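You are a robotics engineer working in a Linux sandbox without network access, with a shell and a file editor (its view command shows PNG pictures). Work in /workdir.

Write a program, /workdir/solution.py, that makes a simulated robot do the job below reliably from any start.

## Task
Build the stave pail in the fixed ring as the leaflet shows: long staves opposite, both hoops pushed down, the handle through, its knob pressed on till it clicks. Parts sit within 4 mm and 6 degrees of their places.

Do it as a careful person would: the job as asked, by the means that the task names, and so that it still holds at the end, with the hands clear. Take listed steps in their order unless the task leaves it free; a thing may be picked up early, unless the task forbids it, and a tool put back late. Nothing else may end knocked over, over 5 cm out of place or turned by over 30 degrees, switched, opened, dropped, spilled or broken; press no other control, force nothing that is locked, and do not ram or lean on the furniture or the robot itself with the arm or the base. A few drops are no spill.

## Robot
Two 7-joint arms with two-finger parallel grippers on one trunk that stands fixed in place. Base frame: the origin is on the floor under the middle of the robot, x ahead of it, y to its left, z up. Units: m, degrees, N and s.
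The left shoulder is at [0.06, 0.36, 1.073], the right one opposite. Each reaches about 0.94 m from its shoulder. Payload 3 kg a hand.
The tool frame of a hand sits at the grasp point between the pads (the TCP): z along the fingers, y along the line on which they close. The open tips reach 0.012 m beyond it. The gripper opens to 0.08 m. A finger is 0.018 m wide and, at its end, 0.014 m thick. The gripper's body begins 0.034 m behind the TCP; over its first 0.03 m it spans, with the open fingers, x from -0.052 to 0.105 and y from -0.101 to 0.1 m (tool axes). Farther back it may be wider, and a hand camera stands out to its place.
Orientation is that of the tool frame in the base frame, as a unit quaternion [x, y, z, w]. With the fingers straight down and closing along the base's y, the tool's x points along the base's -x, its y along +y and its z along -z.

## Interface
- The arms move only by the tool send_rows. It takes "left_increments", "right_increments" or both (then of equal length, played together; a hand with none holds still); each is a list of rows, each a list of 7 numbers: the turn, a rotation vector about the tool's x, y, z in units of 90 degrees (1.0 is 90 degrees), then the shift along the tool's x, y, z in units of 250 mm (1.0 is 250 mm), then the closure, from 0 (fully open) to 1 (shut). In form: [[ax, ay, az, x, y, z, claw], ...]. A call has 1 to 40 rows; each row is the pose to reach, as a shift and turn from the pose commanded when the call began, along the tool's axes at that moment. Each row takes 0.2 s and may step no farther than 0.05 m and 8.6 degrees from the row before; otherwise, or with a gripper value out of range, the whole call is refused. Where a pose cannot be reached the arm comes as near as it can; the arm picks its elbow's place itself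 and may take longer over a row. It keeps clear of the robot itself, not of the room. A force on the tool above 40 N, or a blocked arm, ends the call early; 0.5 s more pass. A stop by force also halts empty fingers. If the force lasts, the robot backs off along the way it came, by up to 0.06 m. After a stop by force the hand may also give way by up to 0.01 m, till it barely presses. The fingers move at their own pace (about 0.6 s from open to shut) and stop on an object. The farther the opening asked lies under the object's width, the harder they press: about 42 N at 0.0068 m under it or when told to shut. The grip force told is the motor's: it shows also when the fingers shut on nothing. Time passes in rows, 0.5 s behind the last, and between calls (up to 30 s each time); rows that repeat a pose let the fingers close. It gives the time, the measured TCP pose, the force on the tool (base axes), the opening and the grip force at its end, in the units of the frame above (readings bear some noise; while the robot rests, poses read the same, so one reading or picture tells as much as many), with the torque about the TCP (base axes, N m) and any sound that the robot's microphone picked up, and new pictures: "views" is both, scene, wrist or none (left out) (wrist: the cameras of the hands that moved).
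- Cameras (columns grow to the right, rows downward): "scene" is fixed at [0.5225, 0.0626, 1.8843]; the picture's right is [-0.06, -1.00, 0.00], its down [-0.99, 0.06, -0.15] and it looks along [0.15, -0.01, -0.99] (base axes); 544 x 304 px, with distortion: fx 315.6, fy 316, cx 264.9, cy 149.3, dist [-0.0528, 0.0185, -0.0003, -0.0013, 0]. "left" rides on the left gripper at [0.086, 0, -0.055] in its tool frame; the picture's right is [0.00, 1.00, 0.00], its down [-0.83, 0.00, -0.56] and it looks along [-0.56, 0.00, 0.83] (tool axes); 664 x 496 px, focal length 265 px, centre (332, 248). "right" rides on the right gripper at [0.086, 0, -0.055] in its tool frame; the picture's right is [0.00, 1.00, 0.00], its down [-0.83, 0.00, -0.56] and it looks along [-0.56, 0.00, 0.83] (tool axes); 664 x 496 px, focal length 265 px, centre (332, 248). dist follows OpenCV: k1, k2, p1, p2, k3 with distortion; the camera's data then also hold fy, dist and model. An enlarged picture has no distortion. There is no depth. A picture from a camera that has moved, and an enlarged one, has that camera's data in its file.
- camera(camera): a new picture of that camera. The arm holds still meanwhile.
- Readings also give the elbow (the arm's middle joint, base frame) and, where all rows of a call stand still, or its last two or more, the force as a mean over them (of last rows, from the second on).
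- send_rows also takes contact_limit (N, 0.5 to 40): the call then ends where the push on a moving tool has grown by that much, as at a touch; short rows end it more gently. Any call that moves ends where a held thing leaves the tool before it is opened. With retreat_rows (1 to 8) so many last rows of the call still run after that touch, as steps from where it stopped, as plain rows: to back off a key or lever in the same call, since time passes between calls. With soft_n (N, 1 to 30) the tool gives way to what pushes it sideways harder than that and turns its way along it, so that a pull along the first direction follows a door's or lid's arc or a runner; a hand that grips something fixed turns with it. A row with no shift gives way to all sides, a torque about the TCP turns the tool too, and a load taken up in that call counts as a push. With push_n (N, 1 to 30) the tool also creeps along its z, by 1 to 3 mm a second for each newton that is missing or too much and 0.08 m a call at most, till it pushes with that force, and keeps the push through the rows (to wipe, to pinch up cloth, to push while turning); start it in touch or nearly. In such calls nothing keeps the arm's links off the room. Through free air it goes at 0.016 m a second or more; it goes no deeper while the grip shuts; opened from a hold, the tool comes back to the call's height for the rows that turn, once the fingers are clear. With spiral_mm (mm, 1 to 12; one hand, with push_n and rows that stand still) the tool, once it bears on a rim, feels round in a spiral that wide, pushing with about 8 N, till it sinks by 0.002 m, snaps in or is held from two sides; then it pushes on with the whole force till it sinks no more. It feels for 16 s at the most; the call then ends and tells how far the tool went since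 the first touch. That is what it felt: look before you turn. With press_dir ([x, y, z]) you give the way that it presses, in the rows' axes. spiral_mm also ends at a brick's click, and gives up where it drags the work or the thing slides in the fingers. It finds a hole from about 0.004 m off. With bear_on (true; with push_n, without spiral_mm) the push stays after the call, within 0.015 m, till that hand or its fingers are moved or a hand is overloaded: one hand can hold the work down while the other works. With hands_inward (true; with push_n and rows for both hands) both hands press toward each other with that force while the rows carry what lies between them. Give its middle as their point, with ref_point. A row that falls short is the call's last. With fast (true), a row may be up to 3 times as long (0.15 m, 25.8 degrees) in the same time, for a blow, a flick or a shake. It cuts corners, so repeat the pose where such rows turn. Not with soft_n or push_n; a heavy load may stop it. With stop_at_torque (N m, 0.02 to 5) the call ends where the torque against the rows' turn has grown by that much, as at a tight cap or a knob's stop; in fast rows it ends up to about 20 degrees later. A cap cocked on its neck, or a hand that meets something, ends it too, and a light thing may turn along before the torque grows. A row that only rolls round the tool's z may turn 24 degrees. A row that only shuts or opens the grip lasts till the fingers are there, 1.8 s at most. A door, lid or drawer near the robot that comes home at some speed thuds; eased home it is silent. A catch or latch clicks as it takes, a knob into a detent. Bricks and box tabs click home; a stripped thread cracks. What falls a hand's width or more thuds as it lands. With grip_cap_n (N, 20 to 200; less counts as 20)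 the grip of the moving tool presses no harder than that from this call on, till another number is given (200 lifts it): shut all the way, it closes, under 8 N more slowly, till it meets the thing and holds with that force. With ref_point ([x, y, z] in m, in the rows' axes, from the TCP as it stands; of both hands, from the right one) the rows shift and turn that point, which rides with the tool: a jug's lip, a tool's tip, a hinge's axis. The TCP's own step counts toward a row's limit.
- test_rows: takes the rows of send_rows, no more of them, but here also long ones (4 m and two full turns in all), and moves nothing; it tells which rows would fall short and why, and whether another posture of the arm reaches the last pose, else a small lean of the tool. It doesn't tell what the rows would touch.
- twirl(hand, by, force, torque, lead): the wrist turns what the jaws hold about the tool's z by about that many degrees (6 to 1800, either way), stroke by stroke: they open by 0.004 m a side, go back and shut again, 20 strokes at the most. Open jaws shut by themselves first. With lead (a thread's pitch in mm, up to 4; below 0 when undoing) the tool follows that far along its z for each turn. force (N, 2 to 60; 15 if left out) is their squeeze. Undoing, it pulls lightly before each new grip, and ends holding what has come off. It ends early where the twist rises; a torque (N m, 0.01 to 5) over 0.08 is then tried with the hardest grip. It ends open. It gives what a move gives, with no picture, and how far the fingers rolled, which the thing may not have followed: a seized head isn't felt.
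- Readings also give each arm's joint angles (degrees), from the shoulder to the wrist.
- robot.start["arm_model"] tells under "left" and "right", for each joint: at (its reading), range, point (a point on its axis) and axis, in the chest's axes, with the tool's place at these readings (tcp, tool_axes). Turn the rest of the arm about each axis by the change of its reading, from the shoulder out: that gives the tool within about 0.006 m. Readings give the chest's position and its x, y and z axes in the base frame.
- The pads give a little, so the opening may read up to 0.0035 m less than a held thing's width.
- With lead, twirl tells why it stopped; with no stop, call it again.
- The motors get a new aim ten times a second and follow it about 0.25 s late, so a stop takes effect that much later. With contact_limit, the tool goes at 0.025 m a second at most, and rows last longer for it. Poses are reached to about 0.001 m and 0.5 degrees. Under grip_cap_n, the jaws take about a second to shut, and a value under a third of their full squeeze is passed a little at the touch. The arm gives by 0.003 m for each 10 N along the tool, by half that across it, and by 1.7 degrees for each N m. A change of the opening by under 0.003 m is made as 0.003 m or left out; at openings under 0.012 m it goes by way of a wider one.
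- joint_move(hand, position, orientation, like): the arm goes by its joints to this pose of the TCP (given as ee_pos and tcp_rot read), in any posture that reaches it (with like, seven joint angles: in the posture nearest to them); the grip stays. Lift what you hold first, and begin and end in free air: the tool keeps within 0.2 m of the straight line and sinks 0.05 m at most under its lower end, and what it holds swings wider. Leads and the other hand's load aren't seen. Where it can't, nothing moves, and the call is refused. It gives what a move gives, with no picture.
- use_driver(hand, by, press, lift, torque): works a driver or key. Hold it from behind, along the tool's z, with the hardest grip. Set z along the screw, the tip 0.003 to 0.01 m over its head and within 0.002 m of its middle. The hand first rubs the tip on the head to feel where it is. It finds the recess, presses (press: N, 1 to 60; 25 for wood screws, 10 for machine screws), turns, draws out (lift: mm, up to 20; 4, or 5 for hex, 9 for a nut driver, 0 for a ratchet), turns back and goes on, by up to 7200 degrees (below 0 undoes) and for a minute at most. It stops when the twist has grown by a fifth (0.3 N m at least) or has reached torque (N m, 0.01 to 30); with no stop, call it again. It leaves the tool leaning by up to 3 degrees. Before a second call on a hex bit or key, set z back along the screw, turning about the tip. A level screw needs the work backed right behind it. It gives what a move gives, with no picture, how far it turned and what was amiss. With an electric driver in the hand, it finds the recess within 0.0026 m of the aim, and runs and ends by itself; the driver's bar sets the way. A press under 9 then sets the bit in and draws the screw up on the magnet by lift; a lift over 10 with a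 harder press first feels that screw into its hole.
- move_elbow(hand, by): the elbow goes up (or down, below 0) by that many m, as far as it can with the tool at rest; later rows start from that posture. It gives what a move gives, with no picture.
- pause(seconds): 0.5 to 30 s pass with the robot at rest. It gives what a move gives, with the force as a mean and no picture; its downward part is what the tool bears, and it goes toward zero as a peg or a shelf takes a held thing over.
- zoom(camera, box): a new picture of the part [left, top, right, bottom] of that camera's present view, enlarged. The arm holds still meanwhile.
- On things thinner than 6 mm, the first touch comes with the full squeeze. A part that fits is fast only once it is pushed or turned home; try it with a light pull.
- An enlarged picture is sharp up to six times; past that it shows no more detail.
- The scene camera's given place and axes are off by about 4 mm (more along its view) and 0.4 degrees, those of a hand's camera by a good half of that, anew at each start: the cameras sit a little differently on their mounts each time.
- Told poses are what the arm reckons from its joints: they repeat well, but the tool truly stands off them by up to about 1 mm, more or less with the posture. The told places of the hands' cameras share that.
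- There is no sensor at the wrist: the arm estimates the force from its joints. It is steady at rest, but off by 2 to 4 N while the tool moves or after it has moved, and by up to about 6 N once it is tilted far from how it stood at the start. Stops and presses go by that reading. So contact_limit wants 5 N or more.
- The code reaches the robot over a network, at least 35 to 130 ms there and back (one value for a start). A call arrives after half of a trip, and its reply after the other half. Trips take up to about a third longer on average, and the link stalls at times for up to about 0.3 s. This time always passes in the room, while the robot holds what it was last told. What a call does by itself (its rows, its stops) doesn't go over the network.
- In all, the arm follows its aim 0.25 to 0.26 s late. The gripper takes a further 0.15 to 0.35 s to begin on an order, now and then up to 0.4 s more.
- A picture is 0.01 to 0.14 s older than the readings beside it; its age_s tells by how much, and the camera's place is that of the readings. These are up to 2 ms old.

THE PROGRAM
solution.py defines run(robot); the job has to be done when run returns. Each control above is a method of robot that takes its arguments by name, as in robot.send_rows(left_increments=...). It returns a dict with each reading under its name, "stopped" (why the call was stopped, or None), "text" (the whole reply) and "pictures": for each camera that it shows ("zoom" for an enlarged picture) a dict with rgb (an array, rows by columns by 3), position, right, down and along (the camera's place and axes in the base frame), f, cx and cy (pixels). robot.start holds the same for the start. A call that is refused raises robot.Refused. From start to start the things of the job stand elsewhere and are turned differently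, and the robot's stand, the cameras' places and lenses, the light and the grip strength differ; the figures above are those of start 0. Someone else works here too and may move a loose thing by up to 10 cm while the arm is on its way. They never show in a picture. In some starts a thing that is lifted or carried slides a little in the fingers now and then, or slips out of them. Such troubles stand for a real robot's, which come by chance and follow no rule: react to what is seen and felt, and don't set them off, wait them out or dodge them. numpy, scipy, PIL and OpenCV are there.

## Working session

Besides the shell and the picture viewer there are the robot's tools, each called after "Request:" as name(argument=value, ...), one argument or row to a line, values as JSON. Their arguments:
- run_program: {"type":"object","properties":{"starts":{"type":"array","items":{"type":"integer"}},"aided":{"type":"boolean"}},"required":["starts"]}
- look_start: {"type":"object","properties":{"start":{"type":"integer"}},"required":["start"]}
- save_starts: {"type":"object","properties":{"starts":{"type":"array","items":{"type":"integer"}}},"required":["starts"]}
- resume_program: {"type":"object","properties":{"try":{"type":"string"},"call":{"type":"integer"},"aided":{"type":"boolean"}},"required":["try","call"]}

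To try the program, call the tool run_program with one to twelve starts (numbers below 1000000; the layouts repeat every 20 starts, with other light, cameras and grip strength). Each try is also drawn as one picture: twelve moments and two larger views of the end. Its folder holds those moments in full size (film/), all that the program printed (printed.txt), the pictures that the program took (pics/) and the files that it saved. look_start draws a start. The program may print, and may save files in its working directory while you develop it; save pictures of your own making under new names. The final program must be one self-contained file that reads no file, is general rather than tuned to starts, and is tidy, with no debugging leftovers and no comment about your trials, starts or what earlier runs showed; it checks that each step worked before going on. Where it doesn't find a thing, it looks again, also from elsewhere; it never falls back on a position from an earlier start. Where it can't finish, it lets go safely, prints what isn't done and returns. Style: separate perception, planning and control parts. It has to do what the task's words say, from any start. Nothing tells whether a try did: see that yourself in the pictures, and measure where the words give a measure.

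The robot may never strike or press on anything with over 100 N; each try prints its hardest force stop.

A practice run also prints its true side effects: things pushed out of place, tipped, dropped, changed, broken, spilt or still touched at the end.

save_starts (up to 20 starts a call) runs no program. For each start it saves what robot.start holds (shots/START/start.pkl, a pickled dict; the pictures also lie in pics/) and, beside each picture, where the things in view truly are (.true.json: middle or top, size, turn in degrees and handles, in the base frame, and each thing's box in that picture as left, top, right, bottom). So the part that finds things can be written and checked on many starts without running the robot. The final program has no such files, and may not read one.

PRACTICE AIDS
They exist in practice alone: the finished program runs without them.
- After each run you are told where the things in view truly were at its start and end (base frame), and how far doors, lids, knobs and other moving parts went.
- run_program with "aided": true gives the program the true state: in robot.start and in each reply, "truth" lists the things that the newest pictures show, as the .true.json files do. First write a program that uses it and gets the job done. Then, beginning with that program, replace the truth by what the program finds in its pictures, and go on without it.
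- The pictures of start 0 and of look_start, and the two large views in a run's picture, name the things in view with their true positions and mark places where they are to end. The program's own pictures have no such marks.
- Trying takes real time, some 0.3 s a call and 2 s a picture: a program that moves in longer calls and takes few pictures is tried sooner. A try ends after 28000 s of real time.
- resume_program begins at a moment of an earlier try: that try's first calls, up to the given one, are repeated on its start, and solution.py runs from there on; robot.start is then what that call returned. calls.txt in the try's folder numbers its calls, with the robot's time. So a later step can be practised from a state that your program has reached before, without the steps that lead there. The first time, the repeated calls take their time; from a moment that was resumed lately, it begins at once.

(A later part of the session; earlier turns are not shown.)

```bash
cd /workdir; cat dev/src/32_strays.py dev/src/40_routes.py
```

```text
# ======================================================================================
# Perception: staves that have fallen
# ======================================================================================

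def plate(shape, lengths, widths):
    """Points in a stave's wall at the given shares of its half length and half width."""
    along, across = grid(lengths, widths).T
    heights = shape.middle[2] * (1 + along)
    return np.column_stack([mid_wall(heights) + 0.001, across * 0.31 * outer_radius(heights, 1), heights])


def overlap(stave, other):
    """Whether two staves would take up the same room."""
    return other.distance(outward(stave.pose, plate(stave.shape, span(0.9, 0.1), span(0.6, 0.3)))).min() < -0.001


def wood_map(view, shape, table_tint, known=()):
    """From -1 to 1, how much each pixel has the colour of such a stave; 0 on known staves and fingers."""
    red, yellow = np.moveaxis(view.tint(), -1, 0)
    if shape is LONG_STAVE:
        likeness = (red - 0.35 * yellow - 0.04) / 0.08
    else:
        lightness = view.lab[..., 0] - 30 * yellow - 150 * np.maximum(red - 0.35 * yellow, 0)
        lightness = lightness * view.foreground(table_tint)
        likeness = cv2.morphologyEx((lightness / np.percentile(lightness, 95) - 0.6) / 0.2,
                                    cv2.MORPH_OPEN, np.ones((5, 5)))
    likeness = np.clip(2 * likeness - 1, -1, 1)
    sides = view.fingers.shape.cloud[:, 1] > 0
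    for cloud in (view.fingers.cloud[sides], view.fingers.cloud[~sides], *(body.cloud for body in known)):
        cv2.fillConvexPoly(likeness, cv2.convexHull(view.project(cloud)[0].astype(np.int32)), 0)
    return likeness


def stray_candidates(views, shape, table_tint, known, region, count):
    """Rough poses at which the views show a plate of the stave's size and colour, the best first."""
    random = np.random.default_rng(0)
    maps = [cv2.GaussianBlur(wood_map(view, shape, table_tint, known), (0, 0), 1.5) for view in views]
    rim = 1 + 0.009 / shape.middle[2]
    inside = plate(shape, span(0.9, 0.3), span(0.7, 0.7))
    outside = np.r_[plate(shape, span(0.8, 0.4), (-1.4, 1.4)), plate(shape, (-rim, rim), span(0.6, 0.6))]
    weights = np.r_[np.full(len(inside), 1 / len(inside)), np.full(len(outside), -0.6 / len(outside))]
    sides = [plate(shape, span(0.8, 0.4), [way]) for way in (-1, 1)] + [plate(shape, [way], span(0.8, 0.4))
                                                                        for way in (-1, 1)]
    points = np.concatenate([inside, outside, *sides]) - shape.middle

    def merits(middles, axes):
        places = (points @ np.swapaxes(axes, 1, 2) + middles[:, None]).astype(np.float32)
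        total = 0.0
        for view, wood in zip(views, maps):
            pixels = view.project(places)[0]
            edges = pixels[:, len(weights):].reshape(len(pixels), len(sides), -1, 2)
            way = unit(edges[:, :, -1] - edges[:, :, 0])
            doubled = np.stack([way[..., 1] ** 2 - way[..., 0] ** 2, -2 * way.prod(axis=-1)], axis=-1)
            grain = sampled(view.grain(2.0), pixels[:, len(weights):]).reshape(edges.shape).mean(axis=2)
            total += sampled(wood, pixels[:, :len(weights)]) @ weights + 2 * dot(grain, doubled).mean(axis=1)
        return total / len(views) - 100 * shortfall(places[:, :len(inside), 2].min(axis=1), region[0, 2])

    cells = grid(*(np.arange(low, high, 0.008) for low, high in region.T))
    standing_out = sum(sampled(cv2.GaussianBlur(wood, (0, 0), 4) - 0.6 * cv2.GaussianBlur(wood, (0, 0), 25),
                               view.project(cells[:, None])[0])[:, 0] for view, wood in zip(views, maps))
    middles = random.choice(cells[np.argsort(-standing_out)[:3000]], 40000)
    normals, lengthwise = random.normal(size=(2, len(middles), 3)) * [[[1, 1, 2]], [[1, 1, 0.6]]]
    lengthwise = unit(lengthwise)
    across = unit(np.cross(lengthwise, normals))
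    axes = np.stack([np.cross(across, lengthwise), across, lengthwise], axis=-1)
    for spread, keep in zip(np.geomspace(1, 0.12, 7), (400, 200, 100, 60, 40, 40, 40)):
        order = np.argsort(-merits(middles, axes))
        best_of_cell = np.unique(np.floor(middles[order] / 0.02), axis=0, return_index=True)[1]
        chosen = np.repeat(order[np.sort(best_of_cell)[:keep]], 8000 // keep)
        noise = spread * random.normal(size=(len(chosen), 6)) * [0.006, 0.006, 0.012, 0.15, 0.15, 0.35]
        noise[::8000 // keep] = 0
        middles = middles[chosen] + np.einsum("nij,nj->ni", axes[chosen], noise[:, :3])
        axes = axes[chosen] @ Rotation.from_rotvec(noise[:, 3:]).as_matrix()
    found = []
    for index in np.argsort(-merits(middles, axes)):
        if len(found) < count and all(np.linalg.norm(middles[index] - other.middle) > 0.025
                                      for other in found + known):
            found.append(centred(shape, axes[index], middles[index, 2], middles[index]))
    return found


def candidates_in_ring(views, shape, pail, others, count):
    """Rough poses at which edges show a stave that lies on the bottom, flat or with one end propped up.

    Its colour is no help there, as the bottom has the same.
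    """
    shifts, rough = level_shifts(0.045, 0.003), []
    for yaw, slope in itertools.product(range(0, 360, 8), range(0, 50, 8)):
        height = BOTTOM_THICKNESS + 0.008 + shape.middle[2] * math.sin(math.radians(slope))
        stave = centred(shape, turn(Z, yaw) @ turn(Y, slope - 90), pail[2, 3] + height, pail[:3, 3])
        scores = search(views, stave, shifts, 0.004, others)
        rough.append((scores.max(), Body(shape, shifted(stave.pose, shifts[scores.argmax()]))))
    return [stave for _, stave in sorted(rough, key=lambda item: -item[0])[:count]]


def refit_stray(views, stave, others):
    """The support for a stave that lies about so, but perhaps the other way round, and that stave."""
    def refitted(degrees):
        body = Body(stave.shape, twisted(stave.pose, np.r_[0, 0, 0, np.radians(degrees)], stave.shape.middle))
        for reach in (0.005, 0.002):
            body = fit(views, body, [0.003, 0.003, 0.003, 3, 3, 8], others, reach=reach)
        return support(views, body, others), body

    flips, share = [0 * X, 180 * X, 180 * Y, 180 * Z], 0.0
    for turns in (flips, [-20 * Z, 20 * Z, -10 * Y, 10 * Y], flips):
        share, stave = max([(share, stave), *map(refitted, turns)], key=lambda item: item[0])
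        if share < LEAST_SUPPORT:
            break
    return share, stave


def sightings(views, candidates, staves, fixtures, table_height):
    """Those candidates, fitted, that the views bear out and that are none of the known staves, with their support."""
    fitted = [refit_stray(views, rough, staves + fixtures) for rough in candidates]
    return [(share, stave) for share, stave in fitted
            if share > FAIR_SUPPORT and stave.cloud[:, 2].min() > table_height - 0.004
            and not any(overlap(stave, other) for other in staves)]


# ======================================================================================
# Planning: what an arm can reach, and its ways through free air
# ======================================================================================

DOWN = frame(-Z, Y)


def poses_of(coordinates):
    """Tool poses from rows of (x, y, z, tilt about x, tilt about y, yaw from DOWN)."""
    coordinates = np.atleast_2d(coordinates)
    tilts = Rotation.from_rotvec(coordinates[:, 3:] * [1, 1, 0])
    yaws = Rotation.from_rotvec(coordinates[:, 3:] * [0, 0, 1])
    poses = np.tile(np.eye(4), (len(coordinates), 1, 1))
    poses[:, :3, :3] = (tilts * yaws).as_matrix() @ DOWN
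    poses[:, :3, 3] = coordinates[:, :3]
    return poses


def effort(first, second):
    """The length of a way between coordinates, with turns counted in and heights counted double."""
    return np.linalg.norm((second - first) * [1, 1, 2, 0.25, 0.25, 0.2], axis=-1)


class Kinematics:
    """One arm's reach with its elbow up. Its twist is the hand's turn on the wrist, in degrees."""

    def __init__(self, model, chest):
        points = outward(chest, model["point"])
        axes = np.array(model["axis"]) @ chest[:3, :3].T
        self.first_tool = chest @ pose(model["tcp"], frame(*np.array(model["tool_axes"])[[2, 1]]))
        self.shoulder = points[0]
        self.upper_arm = np.linalg.norm(points[3] - points[0])
        self.forearm = np.linalg.norm(points[4] - points[3])
        self.crook = math.acos(abs(unit(points[4] - points[3]) @ unit(axes[4])))
        wrist = inward(self.first_tool, points[5])
        self.behind, self.aside = -wrist[2], math.hypot(*wrist[:2])
        self.sense = -np.sign(axes[6] @ self.first_tool[:3, 2])
        self.twist_zero = azimuth(wrist) - self.sense * model["at"][6]
        self.twist_range = np.sort(self.twist_at(np.array(model["range"][6])))

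    def twist_at(self, last_joint):
        return self.twist_zero + self.sense * last_joint

    def spare(self, tools):
        """How much farther the arm could stretch."""
        way = tools[..., :3, 3] - self.shoulder
        along = dot(way, tools[..., :3, 2])
        across = np.sqrt(np.maximum(dot(way, way) - along ** 2, 0))
        return self.upper_arm + self.forearm - np.hypot(along - self.behind, across - self.aside)

    def _posture(self, tools):
        """The way from the hand's stem to the wrist, and the forearm's direction."""
        z = tools[..., :3, 2]
        stem = tools[..., :3, 3] - self.behind * z - self.shoulder
        forearm = unit(stem)
        for _ in range(3):
            side = -unit(forearm - z * dot(forearm, z)[..., None])
            wrist = stem + self.aside * side
            length = np.linalg.norm(wrist, axis=-1)
            cosine = (self.forearm ** 2 + length ** 2 - self.upper_arm ** 2) / (2 * self.forearm * length)
            dip = (np.arccos(np.clip(cosine, -1, 1)) + self.crook)[..., None]
            ahead = unit(wrist)
            forearm = ahead * np.cos(dip) - unit(Z - ahead * ahead[..., 2:]) * np.sin(dip)
        return side, forearm

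    def wrist_angles(self, tools):
        """The twist, the bend between forearm and hand, and that bend's roll from downward."""
        side, forearm = self._posture(tools)
        z = tools[..., :3, 2]
        twist = np.degrees(np.arctan2(dot(side, tools[..., :3, 1]), dot(side, tools[..., :3, 0])))
        roll = angle(np.cross(forearm, z), np.cross(forearm, -Z))
        return wrapped(twist, self.twist_range.mean()), angle(forearm, z), roll

    def wrist_distance(self, tool, points):
        """How far each point is from the wrist, which bulges out on one side."""
        side, forearm = self._posture(tool)
        wrist = tool[:3, 3] - self.behind * tool[:3, 2] + self.aside * side
        bulge = wrist + WRIST_BULGE * unit(np.cross(tool[:3, 2], forearm))
        return np.linalg.norm(points[:, None] - [wrist, bulge], axis=2).min(axis=1) - WRIST_RADIUS

    def gaps(self, tools, opening, points):
        """How near the hand or its wrist comes to each point, on its way through the poses."""
        gaps = np.full(len(points), 1.0)
        for tool in tools:
            near = (np.abs(inward(tool, points) - [0.03, 0, -0.14]) < [0.11, 0.13, 0.18]).all(axis=1)
            gaps[near] = np.minimum(gaps[near], hand_distance(tool, opening, points[near]))
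            gaps = np.minimum(gaps, self.wrist_distance(tool, points))
        return gaps

    def twist_room(self, tools):
        """Degrees left to the end of the twist, with what a swing of the elbow adds."""
        twist = self.wrist_angles(tools)[0]
        swing = np.interp(self.spare(tools), [0.0, 0.03], [-4.0, 10.0])
        return np.minimum(twist - self.twist_range[0], self.twist_range[1] - twist) + swing

    def ease(self, tools):
        """Above zero where the arm is neither stretched, twisted to its end nor straight at the wrist."""
        _, bend, roll = self.wrist_angles(tools)
        return np.min([(self.spare(tools) - 0.002) / 0.002, self.twist_room(tools) / 3,
                       (bend - 20) / 20, (130 - roll) / 20], axis=0)

    def coordinates(self, tool, twist=None):
        """The inverse of poses_of, with the yaw counted the way that the wrist can go."""
        tilt = unit(np.cross(-Z, tool[:3, 2])) * math.radians(angle(-Z, tool[:3, 2]))
        yaw = azimuth((rotation(-tilt) @ tool[:3, :3] @ DOWN.T)[:, 0])
        leaning = [np.r_[tool[:3, 3], share * tilt[:2], math.radians(yaw)] for share in np.linspace(0, 1, 8)]
        twists = self.wrist_angles(poses_of(leaning))[0]
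        by_tilt = wrapped(np.diff(twists)).sum()
        upright = (twists[-1] if twist is None else twist) - by_tilt
        yaw = wrapped(yaw, upright + azimuth(tool[:3, 3] - self.shoulder))
        return np.r_[tool[:3, 3], tilt[:2], math.radians(yaw)]


class Relief:
    """The heights of all that stands above a floor."""

    CELL, CORNER, CELLS = 0.004, np.array([0.0, -1.0]), (400, 500)

    def __init__(self, floor, points):
        self.heights, self._grown = np.full(self.CELLS, floor, np.float32), {}
        np.maximum.at(self.heights, self._cells(points), points[:, 2])

    def _cells(self, points):
        cells = np.rint((points[..., :2] - self.CORNER) / self.CELL).astype(int)
        cells = np.clip(cells, 0, np.array(self.CELLS) - 1)
        return cells[..., 0], cells[..., 1]

    def clears(self, tools, cloud, clearance=0.012):
        """Whether a cloud that rides on the tool stays above everything, and so far beside it, for each pose."""
        if clearance not in self._grown:
            size = 2 * round(clearance / self.CELL) + 1
            disc = cv2.getStructuringElement(cv2.MORPH_ELLIPSE, (size, size))
            self._grown[clearance] = cv2.dilate(self.heights, disc) + 0.008
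        points = carried(tools, cloud)
        return (points[..., 2] > self._grown[clearance][self._cells(points)]).all(axis=-1)


class Router:
    """Finds ways and viewpoints for a hand with all that it carries."""

    def __init__(self, kinematics, relief, cloud):
        self.kinematics, self.relief, self.cloud = kinematics, relief, cloud
        self.random = np.random.default_rng(0)

    def admits(self, tools):
        return (self.kinematics.ease(tools) > 0) & self.relief.clears(tools, self.cloud)

    def _is_open(self, start, goal):
        count = max(2, math.ceil(effort(start, goal) / 0.012))
        tools = poses_of(np.linspace(start, goal, count + 1))
        ease, twists = self.kinematics.ease(tools), self.kinematics.wrist_angles(tools)[0]
        return (ease.min() >= min(0, ease[0], ease[-1]) and np.abs(np.diff(twists)).max() < 30
                and self.relief.clears(tools[1:-1], self.cloud).all())

    def _corners(self, start, goal):
        """The coordinates to go by, so that all legs are open; two at most, if that can be."""
        def length(vias):
            return sum(map(effort, (start, *vias), (*vias, goal)))

        if self._is_open(start, goal):
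            return ()
        straight = np.r_[np.arange(0.02, 0.25, 0.02)[:, None] * Z,
                         revolved([(0.04, 0), (0.08, 0), (0.08, 0.015)], range(0, 360, 15))] @ np.eye(3, 6)
        for spread in (0.5, 1.0, 2.0):
            shares = np.repeat(self.random.choice([0, 0, 0.25, 0.5, 0.75, 1, 1], (900, 2)), 3, axis=1)
            noise = self.random.normal(size=(900, 6)) * [0.05, 0.05, 0.05, 0.15, 0.15, 0.3]
            noise[::2, 2] += 0.04
            noise[1::2, 2:5] *= 0.1
            vias = start + shares * (goal - start) + spread * noise
            vias = sorted(vias[self.admits(poses_of(vias))], key=lambda via: length([via]))[:200]
            beside = np.r_[start + straight, goal + straight]
            firsts, lasts, single = [], [], []
            for via in sorted([*vias, *beside[self.admits(poses_of(beside))]], key=lambda via: length([via])):
                from_start, to_goal = self._is_open(start, via), self._is_open(via, goal)
                firsts += [via] * int(from_start)
                lasts += [via] * int(to_goal)
                if from_start and to_goal:
                    single = [(via,)]
                    break
            for corners in sorted([*single, *itertools.product(firsts[:40], lasts[:25])], key=length)[:300] + single:
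                if len(corners) == 1 or self._is_open(*corners):
                    return corners
        return self._detour(start, goal)

    def _detour(self, start, goal):
        """Any number of coordinates to go by, found by growing ways from both ends till they meet."""
        trees = [[start]], [[goal]]
        for turn_of in (0, 1) * 3000:
            grown, other = trees[turn_of], trees[1 - turn_of]
            way = grown[int(len(grown) * math.sqrt(self.random.random()))]
            via = way[-1] + self.random.normal(size=6) * [0.02, 0.02, 0.02, 0.08, 0.08, 0.12] + 0.01 * np.eye(6)[2]
            if self.admits(poses_of(via))[0] and self._is_open(way[-1], via):
                grown.append([*way, via])
                rest = other[effort(via, np.array([each[-1] for each in other])).argmin()]
                if self._is_open(via, rest[-1]):
                    return self._shortened([*grown[-1], *rest[::-1]][::1 - 2 * turn_of])[1:-1]
        raise NoWay("there is no free way for the hand")

    def _shortened(self, corners):
        if len(corners) < 3:
            return corners
        farthest = next((k for k in range(len(corners) - 1, 1, -1) if self._is_open(corners[0], corners[k])), 1)
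        return [corners[0], *self._shortened(corners[farthest:])]

    def route(self, start, twist, goal):
        """The poses of a free way, spaced as rows."""
        ends = [self.kinematics.coordinates(start, twist), self.kinematics.coordinates(goal)]
        corners = [ends[0], *self._corners(*ends), ends[1]]
        poses = []
        for first, second in zip(corners, corners[1:]):
            way = second - first
            count = math.ceil(max(np.linalg.norm(way[:3]) / 0.04,
                                  (np.linalg.norm(way[3:5]) + abs(way[5])) / math.radians(8), 1))
            poses += list(poses_of(np.linspace(first, second, count + 1)[1:]))
        return poses

    def way_into_the_open(self, tool):
        """The shortest level shift, not away from the robot, that takes the hand out from among things; or None."""
        shifts = []
        for degrees in range(100, 261, 10):
            run = np.arange(0, 0.14, 0.005)[:, None] * (turn(Z, degrees) @ X)
            tools = np.array([shifted(tool, shift - 0.003 * Z) for shift in run])
            passable = self.relief.clears(tools, self.cloud, 0.004) & (self.kinematics.spare(tools) > 0.002)
            shifts += list(run[np.logical_and.accumulate(passable) & self.relief.clears(tools, self.cloud, 0.024)])
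        return min(shifts, key=np.linalg.norm, default=None)

    def viewpoint(self, mount, target, direction, distance, twist, level=None):
        """The free tool pose that comes nearest to the wish.

        The camera is to stand at that distance and in that direction from the target, with the
        direction `level`, if one is given, running across its picture.
        """
        count = 6000
        directions = unit(unit(direction) + self.random.normal(size=(count, 3))
                          * self.random.choice([0.03, 0.15, 0.4], (count, 1)))
        distances = distance * np.exp(self.random.choice([-0.15, 0, 0, 0.15, 0.3, 0.5], count))
        sides = unit(np.cross(directions, self.random.normal(size=(count, 3))))
        cameras = np.tile(np.eye(4), (count, 1, 1))
        cameras[:, :3, :3] = np.stack([np.cross(directions, sides), sides, -directions], axis=-1)
        cameras[:, :3, 3] = target + directions * distances[:, None]
        tools = cameras @ inverse(mount)
        twists, bends, rolls = self.kinematics.wrist_angles(tools)
        costs = ((angle(directions, direction) / 15) ** 2 + (np.log(distances / distance) / 0.25) ** 2
                 + ((twists - twist) / 50) ** 2)
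        if level is not None:
            costs += (wrapped(angle(cameras[:, :3, 0], level), period=180) / 8) ** 2
        easy = ((self.kinematics.spare(tools) > 0.008) & (self.kinematics.twist_room(tools) > 20)
                & (bends > 35) & (bends < 140) & (rolls < 70))
        for tool in tools[easy][np.argsort(costs[easy])]:
            if self.relief.clears(shifted(tool, -0.01 * Z), self.cloud):
                return tool
        raise NoWay("the camera cannot get a look at it")
```

```bash
cd /workdir; cat dev/src/60_control.py dev/src/70_workshop.py
```

```text
# ======================================================================================
# Control: one arm with its gripper and camera
# ======================================================================================

class Arm:
    """Drives one arm. `load` is the body that it holds, posed in the tool frame, and `source` is
    the tool's pose when it took that body.

    `bias` and `correction` make up for the errors in the told poses of the arm and its camera.
    """

    def __init__(self, robot, name):
        self.robot, self.name = robot, name
        start = robot.start
        chest = pose(start["chest position"], np.array(start["chest axes"]).T)
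        self.kinematics = Kinematics(start["arm_model"][name], chest)
        picture = start["pictures"][name]
        self.mount = inverse(self.kinematics.first_tool) @ camera_pose(picture)
        self.focal, self.centre = picture["f"], np.array([picture["cx"], picture["cy"]])
        self.picture_size = np.array(picture["rgb"].shape[1::-1])
        self.bias, self.correction = np.zeros(3), np.eye(4)
        self.load = self.source = None
        self.opening = FULL_OPENING
        self.read(start)

    def read(self, reply):
        name = self.name
        self.tool = pose(reply[f"{name}_ee_pos"] + self.bias,
                         Rotation.from_quat(reply[f"{name}_tcp_rot"]).as_matrix())
        self.width = reply[f"{name}_gripper_width"]
        self.joints = np.array(reply[f"{name}_joint angles"])

    @property
    def twist(self):
        return self.kinematics.twist_at(self.joints[6])

    @property
    def camera(self):
        return self.tool @ self.mount @ self.correction

    def cloud(self):
        """Points on the hand and on its load, in the tool frame."""
        hand = hand_cloud(max(self.opening, self.width))
        return np.concatenate([hand, self.load.cloud]) if self.load else hand

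    def held(self):
        return Body(self.load.shape, self.tool @ self.load.pose)

    def holding(self, load_pose):
        """The tool pose that brings the load to a pose."""
        return load_pose @ inverse(self.load.pose)

    def rows(self, poses):
        steps = [inverse(self.tool) @ goal for goal in poses]
        return [[*(Rotation.from_matrix(step[:3, :3]).as_rotvec() / (math.pi / 2)).tolist(),
                 *(step[:3, 3] / 0.25).tolist(), float(1 - self.opening / FULL_OPENING)]
                for step in steps]

    def _send(self, poses, **options):
        reply = self.robot.send_rows(**{f"{self.name}_increments": self.rows(poses)}, **options)
        self.read(reply)
        if "left the tool" in (reply["stopped"] or ""):
            self.load = None
            raise Slipped("it slipped out of the fingers")
        if "out of reach" in reply["text"] and apart(self.tool, poses[-1])[0] > 0.003:
            raise Trouble(f"the {self.name} arm fell short")
        return reply

    def _calls(self, poses):
        """Cuts a way into calls, each of which begins where the tool then stands."""
        while poses:
            distance, swing = apart(self.tool, poses[0])
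            if distance > 0.048 or swing > 8.4:
                poses = line(self.tool, poses[0], 0.04) + poses[1:]
            count = next((k for k, goal in enumerate(poses) if k == 40 or apart(self.tool, goal)[1] > 150),
                         len(poses))
            yield poses[:count]
            poses = poses[count:]

    def follow(self, poses, opening=None):
        """Goes through the poses, where nothing should be met."""
        if opening is not None:
            self.opening = opening
        for part in self._calls(list(poses)):
            stop = self._send(part)["stopped"]
            if stop:
                raise Trouble(f"the {self.name} arm was stopped: {stop}")

    def feel(self, poses, limit=7.0):
        """Goes through the poses till something is touched, and tells whether it was."""
        return any(self._send(part, contact_limit=limit)["stopped"] for part in self._calls(list(poses)))

    def move(self, goal, step=0.015, opening=None):
        self.follow(line(self.tool, goal, step), opening)

    def settle(self, goal):
        """Takes out what is left of the error after a longer move."""
        for _ in range(3):
            distance, swing = apart(self.tool, goal)
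            if distance < 0.0003 and swing < 0.2:
                return
            self.follow(line(self.tool, goal, 0.015) + [goal])

    def grip(self, opening):
        """Works the fingers with the tool at rest."""
        self.follow([self.tool] * 3, opening)

    def look(self, around=None):
        """A view from the hand's camera; enlarged, if there are points that it should frame."""
        if around is None:
            picture = self.robot.camera(camera=self.name)["pictures"][self.name]
        else:
            points = inward(self.camera, around)
            pixels = self.centre + self.focal * points[:, :2] / np.maximum(points[:, 2:], 0.02)
            low, high = pixels.min(axis=0), pixels.max(axis=0)
            share = np.clip(np.max((high - low + 16) / self.picture_size), 1 / 6, 1)
            size = share * self.picture_size
            corner = np.clip((low + high - size) / 2, 0, self.picture_size - size)
            box = np.rint(np.r_[corner, corner + size]).astype(int).tolist()
            picture = self.robot.zoom(camera=self.name, box=box)["pictures"]["zoom"]
        camera = shifted(camera_pose(picture), self.bias) @ self.correction
        return View(picture, camera, Body(finger_shape(self.width), self.tool))

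    def calibrate(self, bias, correction):
        self.tool = shifted(self.tool, bias - self.bias)
        self.kinematics.shoulder = self.kinematics.shoulder + bias - self.bias
        self.bias, self.correction = bias, correction

    def relax(self):
        """Brings an elbow that has wandered back up; the tool has to be in free air."""
        if abs(self.joints[2]) > 15:
            upright = self.joints * [0.5, 1, 0, 1, 0, 1, 1]
            self.read(self.robot.joint_move(
                hand=self.name, position=(self.tool[:3, 3] - self.bias).tolist(), like=upright.tolist(),
                orientation=Rotation.from_matrix(self.tool[:3, :3]).as_quat().tolist()))


def shift_together(robot, shifts):
    """Shifts both hands at once, each by its own small vector, and returns the robot's reply."""
    reply = robot.send_rows(**{f"{arm.name}_increments": arm.rows([shifted(arm.tool, shift)] * 2)
                               for arm, shift in shifts.items()})
    for arm in shifts:
        arm.read(reply)
    return reply


# ======================================================================================
# The job: what is known of the table, and moves over it
# ======================================================================================

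ATTEMPTS = 6
PARKING = np.array([0.5, 0.45, 1.05])


class Workshop:
    """The two arms, and what has been seen of the table."""

    def __init__(self, robot):
        self.robot = robot
        self.left, self.right = self.arms = Arm(robot, "left"), Arm(robot, "right")
        self.floor = min(PARKING[2], *(arm.tool[2, 3] for arm in self.arms)) - 0.04
        self.tint = self.pail = self.rack = None
        self.base, self.slots, self.racked, self.strays, self.seated, self.fitted = [], [], [], [], [], []
        self.keep_out = np.zeros((0, 3))

    @property
    def table_height(self):
        return self.pail[2, 3] + RING_FOOT

    def bodies(self, *left_out):
        rack = [self.rack] if self.rack else []
        return all_but(self.base + rack + self.racked + self.strays + self.seated + self.fitted, *left_out)

    def place_of(self, stave):
        """The place in the ring that the stave stands nearest to."""
        bearing = azimuth(inward(self.pail, stave.middle))
        return self.pail @ pose(axes=turn(Z, bearing - wrapped(bearing - 90, period=STAVE_SPAN)))

    def other(self, arm):
        return self.left if arm is self.right else self.right

    def obstacles(self, arm):
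        """Points on all that the hand has to keep off."""
        other = self.other(arm)
        return np.concatenate([self.keep_out, outward(other.tool, other.cloud()), cloud_of(self.bodies())])

    @contextlib.contextmanager
    def keeping_out_of(self, points):
        """Counts the points among the obstacles for a while."""
        self.keep_out = points
        try:
            yield
        finally:
            self.keep_out = np.zeros((0, 3))

    def router(self, arm):
        clouds = [self.obstacles(arm)]
        if self.pail is not None:
            behind = grid(np.arange(0, 0.3, 0.008), span(0.9, 0.008), [0])
            clouds.append(self.pail[:3, 3] + 0.2 * X + behind + 2 * behind[:, :1] * Z)
        return Router(arm.kinematics, Relief(self.floor, np.concatenate(clouds)), arm.cloud())

    def travel(self, arm, goal, opening=None):
        """Takes the hand through free air to the goal."""
        if opening is not None and opening < arm.opening:
            arm.grip(opening)
        arm.opening = arm.opening if opening is None else opening
        self.get_clear(arm)
        arm.follow(self.router(arm).route(arm.tool, arm.twist, goal))
        arm.settle(goal)

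    def get_clear(self, arm):
        """Draws a hand that stands among things up and back till it is in free air."""
        router = self.router(arm)
        if router.relief.clears(shifted(arm.tool, 0.003 * Z), router.cloud):
            return
        options = []
        for way in [Z] if arm.load else [-arm.tool[:3, 2], unit(Z - arm.tool[:3, 2]), Z]:
            tools = np.array([shifted(arm.tool, distance * way) for distance in np.arange(0.01, 0.2, 0.01)])
            free = router.relief.clears(tools, router.cloud) & (arm.kinematics.spare(tools) > 0)
            if free.any():
                tools = tools[:free.argmax() + 1]
                gap = arm.kinematics.gaps(tools, arm.opening, self.obstacles(arm)).min()
                options.append(Option(0.01 * len(tools) + 30 * shortfall(gap, 0.004), tools[-1]))
        if options:
            arm.move(cheapest(options).pose)

    def hover_over(self, arm, goal, opening, way=None, least=0.035):
        """The nearest pose in free air from which the goal is reached in a straight line."""
        way = -goal[:3, 2] if way is None else way
        router = self.router(arm)
        for distance in np.arange(least, 0.2, 0.005):
            hover = shifted(goal, distance * way)
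            if router.relief.clears(shifted(hover, -0.002 * Z), hand_cloud(opening)):
                return hover
        raise Trouble("there is no room for the hand")

    def park(self, arm):
        goal = pose(PARKING * [1, np.sign(arm.kinematics.shoulder[1]), 1], DOWN)
        if apart(arm.tool, goal)[0] > 0.01:
            self.travel(arm, goal)
            arm.relax()

    def view(self, arm, target, direction, distance, twist=None, around=None, level=None):
        """Looks at the target from as near to the wished viewpoint as the arm gets."""
        self.get_clear(arm)
        if not arm.load:
            arm.opening = FULL_OPENING
        twist = arm.twist if twist is None else twist
        self.travel(arm, self.router(arm).viewpoint(arm.mount, target, direction, distance, twist, level))
        return arm.look(around)

    def views_of(self, arm, target, distance, leans, around=None):
        """Views from above, one after another for as long as they are wanted.

        Each leans so far toward the arm's shoulder and so far to the side. Those that the arm
        has no way to are left out.
        """
        home = unit((arm.kinematics.shoulder - target) * [1, 1, 0])
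        for toward, aside in leans:
            with contextlib.suppress(NoWay):
                yield self.view(arm, target, Z + toward * home + aside * np.cross(Z, home), distance, 0, around)

    def wide_views(self, arm, target):
        return self.views_of(arm, target, 0.42, ((0.1, 0), (0.7, 0), (0.4, 0.4), (0.4, -0.4)))

    # ---------------------------------------------------------------- getting to know the table

    def survey(self):
        self.find_pail()
        self.floor = self.table_height + RACK_HEIGHT + 0.01
        with self.keeping_out_of(outward(self.rack.pose, grid(span(0.135, 0.01), span(0.135, 0.01), [0.21]))):
            for arm in self.arms:
                self.calibrate(arm)
            self.find_staves()
        self.floor = self.table_height + RACK_HEIGHT

    def find_pail(self):
        self.park(self.right)
        middle = np.r_[WORK_AREA.mean(axis=0), TABLE_HEIGHTS.mean()]
        for view in self.wide_views(self.left, middle):
            self.tint = measure_table_tint(view)
            pail = find_pail(view, self.tint)
            if pail is not None:
                self.set_pail(pail)
                rack = find_rack(view, self.tint, pail)
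                if rack:
                    self.rack = rack
                    return
        raise Trouble("the ring and the rack were not found")

    def set_pail(self, pail):
        self.pail = pail
        self.base = [Body(RING, pail), Body(BOTTOM, pail)]

    def calibrate(self, arm):
        """Measures the errors of the arm and its camera, by looking at the bottom from all round."""
        self.park(self.other(arm))
        target = outward(self.pail, BOTTOM_THICKNESS * Z)
        home = unit((arm.kinematics.shoulder - target) * [1, 1, 0])
        way = np.sign(arm.kinematics.twist_range.mean())
        side = way * np.cross(Z, home)
        views = [self.view(arm, target, Z + lean, distance, way * twist, self.base[0].cloud)
                 for lean, distance, twist in (
                     (home, 0.4, 0), (0.3 * home - 0.4 * side, 0.25, -85), (0.1 * home, 0.19, 0),
                     (0.8 * home, 0.2, 0), (0.3 * home + 0.4 * side, 0.25, 85), (0.2 * home, 0.33, 170))]
        pail, correction = calibrate(views, self.pail)
        if arm is self.left:
            self.set_pail(upright_pail(pail))
        arm.calibrate(self.pail[:3, 3] - pail[:3, 3], correction)

    def find_staves(self):
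        arm, views = self.right, []
        target = self.rack.middle + 0.11 * Z
        frame_points = np.concatenate([self.keep_out, self.rack.cloud])
        for lean, twist in ((0 * X, 150), (0.3 * Y, 60), (0 * X, -20), (-0.5 * X, 0), (-0.4 * Y, 70)):
            views.append(self.view(arm, target, Z + lean, 0.28, twist, frame_points))
            rack = find_rack(views[-1], self.tint, self.pail) if len(views) >= 3 else None
            if rack:
                try:
                    self.rack, self.racked = rack, find_racked_staves(views, rack)
                    self.slots = [Body(stave.shape, stave.pose) for stave in self.racked]
                    return
                except Trouble as trouble:
                    print(f"{trouble}; looking again")
        raise Trouble("the staves were not found")

    def locate(self, arm, shape):
        """Finds a loose part on the table, and makes sure of it from nearby. Returns the last view too."""
        variants = resting_poses(shape, self.table_height)
        target = self.pail[:3, 3] + 0.2 * unit(arm.kinematics.shoulder * Y) - 0.1 * X
        for wide in self.wide_views(arm, target):
            for rough in footprints(wide, self.tint, variants, 3, self.bodies()):
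                around = padded(rough.cloud, 0.03 + 0.15 * shape.radius)
                views = list(self.views_of(arm, rough.middle, 0.16 + shape.radius, ((0.7, 0), (0.1, 0)), around))
                body = views and refind_resting(views, variants, rough.middle, 0.01, self.bodies())
                if body:
                    return body, views[-1]
        raise Trouble("it is nowhere to be seen")

    # ---------------------------------------------------------------- holding things

    def fetch(self, arm, shape, grips_on, goals, opening, widths):
        """Picks a loose part off the table, again and again if it has been moved or slips away."""
        for _ in range(ATTEMPTS):
            body, view = self.locate(arm, shape)
            grip = plan_transfer(arm.kinematics, body, grips_on(body), goals, opening,
                                 self.obstacles(arm), clutter(view, self.tint))
            try:
                self.travel(arm, self.hover_over(arm, body.pose @ grip, opening, Z, 0.05), opening)
                body = refind_resting([arm.look(body.cloud)], [body], body.middle, 0.006, self.bodies())
                if not body:
                    raise Trouble("it is no longer where it lay")
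                self.close_in(arm, body.pose @ grip, Z)
                self.take(arm, body, widths)
                self.check_load(arm)
                return
            except Trouble as trouble:
                print(f"Picking up a part: {trouble}")
                self.put_back(arm, opening)
        raise Trouble("it could not be picked up")

    def choose_goal(self, arm, goals, opening):
        """The row of poses, among the goals for the load, that the arm manages best."""
        goal = plan_goal(arm.kinematics, arm.tool, inverse(arm.load.pose), goals, opening, self.obstacles(arm))
        if goal.pose is None:
            raise Trouble("as it is held, its place is out of reach")
        return goal.pose

    @staticmethod
    def close_in(arm, goal, way):
        """Brings the open fingers round a thing, coming from that way."""
        arm.feel(chained(arm.tool, [shifted(goal, 0.025 * way), goal], 0.005), 9)
        if apart(arm.tool, goal)[0] > 0.003:
            raise Trouble("the fingers met something")

    def take(self, arm, body, widths):
        """Shuts the fingers on the body and lifts it."""
        arm.grip(0.0)
        if not widths[0] < arm.width < widths[1]:
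            raise Trouble("the fingers did not close on it")
        arm.load, arm.source = Body(body.shape, inverse(arm.tool) @ body.pose), arm.tool
        arm.move(shifted(arm.tool, 0.06 * Z), 0.012)
        if arm.width < widths[0]:
            arm.load = None
            raise Slipped("it slipped out of the fingers")

    def check_load(self, arm, watchers=()):
        """Sees how the load lies in the hand by now, if it shows; also through other hands' cameras."""
        views = [hand.look(padded(arm.held().cloud, 0.005)) for hand in (arm, *watchers)]
        arm.load = refind_held(views, arm.tool, arm.load, self.bodies()) or arm.load

    def put_back(self, arm, opening):
        """Sets a load down where it was taken, or else on what lies below it, and opens the fingers."""
        if arm.load and arm.source is None:
            arm.feel(line(arm.tool, shifted(arm.tool, (self.table_height - arm.held().cloud[:, 2].min()) * Z), 0.005))
        elif arm.load:
            self.travel(arm, shifted(arm.source, 0.06 * Z))
            arm.feel(line(arm.tool, shifted(arm.source, 0.001 * Z), 0.005))
        arm.grip(opening)
        arm.load = None

    def leave(self):
        """Sets down what the hands still hold, and takes them clear of the work."""
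        for arm in self.arms[::-1]:
            try:
                if arm.load:
                    self.put_back(arm, min(arm.width + 0.018, FULL_OPENING))
                self.park(arm)
            except (Trouble, self.robot.Refused) as trouble:
                print(f"The {arm.name} hand could not be taken clear: {trouble}")
```

```bash
cd /workdir; cat dev/src/71_stock.py dev/src/80_run.py
```

```text
# ======================================================================================
# The job: the rack, and staves that have fallen
# ======================================================================================

def lower_stave(shop, arm, plan_way, watchers=()):
    """Brings the held stave down a way of poses, and feels its tongue into the groove.

    The way is planned anew after every look, as the stave may have slid in the fingers.
    If that fails, the hand goes back up as it came.
    """
    def legs(out=0.0):
        shop.check_load(arm, watchers)
        way = plan_way()
        low = max(k for k, stave in enumerate(way) if stave[2, 3] > way[-1][2, 3] + 0.028)
        tools = [arm.holding(shifted(stave, out * way[-1][:3, 0])) for stave in way]
        return tools[:low + 1], tools[low:]

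    shop.travel(arm, arm.holding(plan_way()[0]))
    upper, _ = legs()
    arm.follow(chained(arm.tool, upper, 0.015))
    try:
        for out in (0, 0.0015, -0.0015, 0.003, -0.003):
            _, last = legs(out)
            arm.settle(last[0])
            arm.feel(chained(arm.tool, last[1:], 0.004))
            if arm.tool[2, 3] < last[-1][2, 3] + 0.0025:
                return
            print(f"The stave stands {1000 * (arm.tool[2, 3] - last[-1][2, 3]):.0f} mm high; trying again")
            arm.move(last[0], 0.008)
        raise Trouble("its tongue does not find the groove")
    except Trouble:
        arm.follow(chained(arm.tool, upper[::-1], 0.015))
        raise


def ease_open(arm):
    """Opens the fingers in steps, so that a stave that barely stands gets no kick."""
    for opening in (arm.width - 0.003, arm.width + 0.0005, arm.width + 0.009):
        arm.grip(opening)


class Stock:
    """Keeps track of the staves, takes them out of the rack and brings fallen ones back into it.

    A long stave may also be put in a short one's slot, or a little along the row from its own.
    """

    def __init__(self, shop, places):
        self.shop, self.places = shop, places
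        self.slots = shop.slots + [
            Body(LONG_STAVE, shifted(slot.pose, 0.025 * (slot.shape is LONG_STAVE) * self.toward_ring(slot)))
            for slot in shop.slots]
        self.random, self.tried = np.random.default_rng(0), []

    def toward_ring(self, stave):
        """The way along the stave's row that leads to the ring."""
        return stave.pose[:3, 1] * np.sign(inward(stave.pose, self.shop.pail[:3, 3])[1])

    def foremost(self, shape):
        """The racked staves of that shape which have a free run along their row toward the ring."""
        def blocks(other, stave):
            way = other.middle - stave.middle
            return abs(way @ stave.pose[:3, 0]) < 0.035 and way @ self.toward_ring(stave) > 0

        racked = self.shop.racked
        return [stave for stave in racked
                if stave.shape is shape and not any(blocks(other, stave) for other in all_but(racked, stave))]

    def free_slots(self, shape, *left_out):
        staves = all_but(self.shop.racked + self.shop.strays, *left_out)
        return [slot.pose for slot in self.slots
                if slot.shape is shape and all(gap_between(slot, stave) > 0.006 for stave in staves)]

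    def racking(self, shape, slots=None, *left_out):
        slots = self.free_slots(shape, *left_out) if slots is None else slots
        return Racking(shape, slots, self.shop.bodies(*left_out), self.shop.table_height)

    # ---------------------------------------------------------------- out of the rack and into it

    def pick(self, arm, stave, grip):
        shop, opening = self.shop, opening_for(grip)
        way = Z if on_edges(grip) else -(stave.pose @ grip)[:3, 2]
        shop.park(shop.other(arm))
        shop.travel(arm, shop.hover_over(arm, stave.pose @ grip, opening, way), opening)
        if abs(self.look_at(arm, stave)) > 3:
            raise Trouble("a stave no longer stands as it stood")
        shop.close_in(arm, stave.pose @ grip, way)
        with self.left_out(stave):
            shop.take(arm, stave, widths_for(grip))

    def look_at(self, arm, stave):
        """Sees how a stave stands in the rack. Returns by how many degrees its lean has changed."""
        seen = refind_racked([arm.look(stave.cloud)], stave.shape, stave.pose, self.shop.bodies(stave), 0.012)
        if not seen:
            raise Trouble("a stave is not where it stood")
        lean = stance(seen, stave.pose)[0]
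        stave.pose = in_row(seen, stave.pose)
        return lean

    @contextlib.contextmanager
    def left_out(self, stave):
        """Strikes a stave off the table's lists while it is taken; if that fails, it is taken to be still there."""
        shop = self.shop
        lists = shop.racked, shop.strays
        shop.racked, shop.strays = (all_but(staves, stave) for staves in lists)
        try:
            yield
        except Trouble:
            shop.racked, shop.strays = lists
            raise

    def put_in_rack(self, arm, slots=None, watchers=()):
        """Stands the held stave in the best of the slots; in any free one, if none are given."""
        shape = arm.load.shape
        racking = self.racking(shape, slots)

        def plan_way():
            way = racking.way_down(arm.kinematics, inverse(arm.load.pose)).pose
            if way is None:
                raise Trouble("as it is held, no slot can be reached")
            racking.slots = shifted(way[-1], -0.002 * Z - 0.0005 * way[-1][:3, 0])[None]
            return way

        lower_stave(self.shop, arm, plan_way, watchers)
        ease_open(arm)
        arm.grip(opening_for(inverse(arm.load.pose)))
        arm.load = None
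        self.shop.racked.append(Body(shape, racking.slots[0]))
        self.shop.get_clear(arm)

    def set_down(self, arm):
        """Empties a hand after a mishap."""
        if arm.load:
            with contextlib.suppress(Trouble):
                self.put_in_rack(arm)
        self.shop.put_back(arm, EDGE_OPENING if arm.opening > FACE_OPENING or arm.width > FACE_OPENING
                           else FACE_OPENING)

    # ---------------------------------------------------------------- after a mishap

    def overviews(self):
        """Wide views of the rack and the ring, a little different each time, and enlarged views of the ring."""
        def views_over(target, leans):
            return shop.views_of(shop.right, target + 0.03 * Z, 0.33,
                                 leans + self.random.uniform(-0.12, 0.12, np.shape(leans)))

        shop, close = self.shop, []
        for arm in shop.arms:
            shop.park(arm)
        (x, y, _), (far_x, far_y, _) = self.region()
        with shop.keeping_out_of(grid(np.arange(x, far_x, 0.01), np.arange(y, far_y, 0.01),
                                      [shop.table_height + 0.21])):
            wide = list(views_over(shop.rack.middle, ((0.3, -0.5), (0.1, 0), (0.6, 0), (0.3, 0.5))))
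            for view in views_over(shop.pail[:3, 3], ((0.3, -0.5), (0.1, 0), (0.4, 0.5))):
                wide.append(view)
                close.append(shop.right.look(cloud_of(shop.base + self.places)))
        if not close:
            raise Trouble("there is no way to look at the ring")
        return wide, close

    def region(self):
        """The lowest and the highest corner of the space in which the middle of a fallen stave may lie."""
        cloud = cloud_of([self.shop.rack, *self.shop.base])
        return np.array([cloud.min(axis=0) + (-0.08, -0.2, 0.003), cloud.max(axis=0) + (0.07, 0.15, 0.09)])

    def review(self):
        """Finds out afresh which staves stand in the ring, which in the rack, and where the others lie."""
        shop = self.shop
        for arm in shop.arms:
            self.set_down(arm)
        wide, close = self.overviews()
        self.count_standing(wide, close)
        phantoms = []
        for _ in range(3):
            known = list(shop.strays)
            for shape in (LONG_STAVE, SHORT_STAVE):
                while self.missing(shape) and (stray := self.find_stray(shape, wide, close, phantoms)):
                    shop.strays.append(stray)
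            false = [stray for stray in all_but(shop.strays, *known) if not self.make_sure_of(stray)]
            if not false:
                break
            shop.strays, phantoms = all_but(shop.strays, *false), phantoms + false
        shop.base[1].pose = refind_bottom(close, shop.pail, shop.seated + shop.strays)

    def count_standing(self, wide, close):
        """Lists the staves in the ring and in the rack. In the ring, only its top tells a stave from a gap."""
        def others(home):
            return [shop.rack, *shop.base] + [stave for stave in shop.racked + shop.seated + shop.strays
                                              if np.linalg.norm(stave.middle - home.middle) > 0.04]

        shop, seen = self.shop, []
        for home in self.places:
            stave = refind_seated(close, home, home.pose, others(home))
            if stave and (share := support(close, stave, others(home), SHORT_HEIGHT - 0.002)) > 0.45:
                seen.append((share, True, Body(home.shape, in_groove(stave, home.pose))))
        moved = [stave for stave in shop.racked
                 if all(np.linalg.norm(stave.middle - slot.middle) > 0.02 for slot in shop.slots)]
        for home in shop.slots + moved:
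            stave = refind_racked(wide, home.shape, home.pose, others(home), 0.04)
            if stave and (share := support(wide, stave, others(home))) > FAIR_SUPPORT:
                seen.append((share, False, Body(home.shape, in_row(stave, home.pose))))
        shop.racked, shop.seated, shop.strays = [], [], []
        for _, in_ring, stave in sorted(seen, key=lambda item: -item[0]):
            if (stave.pose is not None and self.missing(stave.shape)
                    and not any(overlap(stave, other) for other in shop.racked + shop.seated)):
                (shop.seated if in_ring else shop.racked).append(stave)

    def find_stray(self, shape, wide, close, phantoms):
        """One more fallen stave of that shape, away from the phantoms; or None."""
        shop = self.shop
        staves, fixtures = shop.racked + shop.seated + shop.strays, [shop.rack, *shop.base]
        anywhere = stray_candidates(wide, shape, shop.tint, staves + phantoms, self.region(), 5)
        in_ring = candidates_in_ring(close, shape, shop.pail, staves + fixtures, 4)
        seen = [(share, stave) for views, candidates in ((wide, anywhere), (close, in_ring))
                for share, stave in sightings(views, candidates, staves, fixtures, shop.table_height)
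                if not any(overlap(stave, phantom) for phantom in phantoms)]
        return max(seen, key=lambda item: item[0], default=(0, None))[1]

    def make_sure_of(self, stave):
        """Looks at a fallen stave from nearby, to see just how it lies. Tells whether it is there at all."""
        shop = self.shop
        looker = min(shop.arms, key=lambda arm: np.linalg.norm(stave.middle - arm.kinematics.shoulder))
        shop.park(shop.other(looker))
        views = list(shop.views_of(looker, stave.middle, 0.22, ((0.2, -0.5), (0.2, 0.5), (0.7, 0)),
                                   padded(stave.cloud, 0.015)))
        if not views:
            return True
        share, seen = refit_stray(views, stave, shop.bodies(stave))
        stave.pose = seen.pose
        return share > 0.48

    def missing(self, shape):
        shop = self.shop
        return (sum(place.shape is shape for place in self.places)
                - sum(stave.shape is shape for stave in shop.racked + shop.seated + shop.strays))

    def plan_pickup(self, stave):
        shop = self.shop
        plan = self.racking(stave.shape, None, stave).best_pickup(
            [arm.kinematics for arm in shop.arms], stave, self.meeting_spot(), self.tried)
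        return plan and (next(arm for arm in shop.arms if arm.kinematics is plan[0]), plan[1])

    def meeting_spot(self):
        """The place on the table over which the hands meet: between the rack and the ring."""
        shop = self.shop
        return np.r_[((shop.rack.middle + shop.pail[:3, 3]) / 2 - 0.09 * X + 0.05 * Y)[:2], shop.table_height]

    def retrieve(self, stave):
        """Brings a fallen stave into the rack, if there is a way to; tells whether there was."""
        shop, plan = self.shop, self.plan_pickup(stave)
        if not plan:
            return False
        print("A stave has fallen; picking it up")
        arm, pick = plan
        self.tried.append(pick.tool)
        shop.park(shop.other(arm))
        shop.travel(arm, shop.hover_over(arm, pick.tool, pick.opening, pick.way), pick.opening)
        if support([arm.look(padded(stave.cloud, 0.005))], stave, shop.bodies(stave)) < 0.2:
            raise Trouble("the fallen stave no longer lies as it lay")
        shop.close_in(arm, pick.tool, pick.way)
        with self.left_out(stave):
            shop.take(arm, Body(stave.shape, pick.tool @ inverse(pick.grip)), widths_for(pick.grip))
        shop.get_clear(arm)
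        shop.check_load(arm, self.watch(arm))
        if self.racking(stave.shape).way_down(arm.kinematics, inverse(arm.load.pose)).pose is None:
            arm = self.exchange(arm)
        shop.park(shop.other(arm))
        self.put_in_rack(arm)
        self.review()
        return True

    def watch(self, arm):
        """Has the other hand look at the load, if it can. Returns the hands that do."""
        shop, watcher, middle = self.shop, self.shop.other(arm), arm.held().middle
        limb = np.linspace([backed(arm.tool, 0.15)[:3, 3], backed(arm.tool, 0.25)[:3, 3]],
                           [backed(arm.tool, 0.25)[:3, 3], arm.kinematics.shoulder], 30).reshape(-1, 1, 3)
        home = unit((watcher.kinematics.shoulder - middle) * [1, 1, 0])
        with (shop.keeping_out_of((limb + grid(span(0.1, 0.02), span(0.1, 0.02), [0.5])).reshape(-1, 3)),
              contextlib.suppress(NoWay)):
            shop.view(watcher, middle, home + 0.6 * Z, 0.28, 0)
            return [watcher]
        return []

    def exchange(self, giver):
        """Passes the load to the other hand, and returns that hand."""
        shop, shape, taker = self.shop, giver.load.shape, self.shop.other(giver)
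        plan = self.racking(shape).exchange(giver.kinematics, taker.kinematics, inverse(giver.load.pose),
                                            self.meeting_spot())
        if not plan:
            raise Trouble("as it is held, the other hand cannot take it")
        grip, meeting = plan
        opening = opening_for(grip)
        shop.park(taker)
        shop.travel(giver, giver.holding(meeting))
        shop.travel(taker, shop.hover_over(taker, meeting @ grip, opening), opening)
        shop.check_load(giver, [taker])
        goal = giver.held().pose @ grip
        shop.close_in(taker, goal, -goal[:3, 2])
        taker.grip(0.0)
        if not widths_for(grip)[0] < taker.width < widths_for(grip)[1]:
            taker.grip(opening)
            shop.park(taker)
            raise Trouble("the other hand did not get hold of it")
        taker.load, taker.source = Body(shape, inverse(grip)), None
        given, giver.load = inverse(giver.load.pose), None
        giver.grip(opening_for(given))
        giver.move(backed(giver.tool, 0.08))
        return taker


# ======================================================================================
# The job from start to end
# ======================================================================================

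def steps_of(shop):
    """The steps in the leaflet's order, each with its name."""
    staves, handle = StaveWork(shop), HandleWork(shop)
    return [("finding the parts", shop.survey),
            ("standing the staves in the ring", staves.run),
            ("fitting the broad hoop", HoopWork(shop, BROAD_HOOP).run),
            ("fitting the narrow hoop", HoopWork(shop, NARROW_HOOP).run),
            ("setting the staves straight", lambda: staves.inspect(shop.right, 0.0025)),
            ("putting the handle through", handle.put_through),
            ("pressing the knob on", handle.fit_knob),
            ("checking the staves", lambda: staves.inspect(shop.left, 0.0025)),
            ("checking the handle", handle.check)]


def run(robot):
    shop = Workshop(robot)
    steps = steps_of(shop)
    try:
        while steps:
            steps[0][1]()
            steps.pop(0)
    except (Trouble, robot.Refused) as trouble:
        print(f"Stopping: {trouble}. Not done: {', '.join(name for name, _ in steps)}.")
    else:
        print("The pail is built.")
    shop.leave()
```

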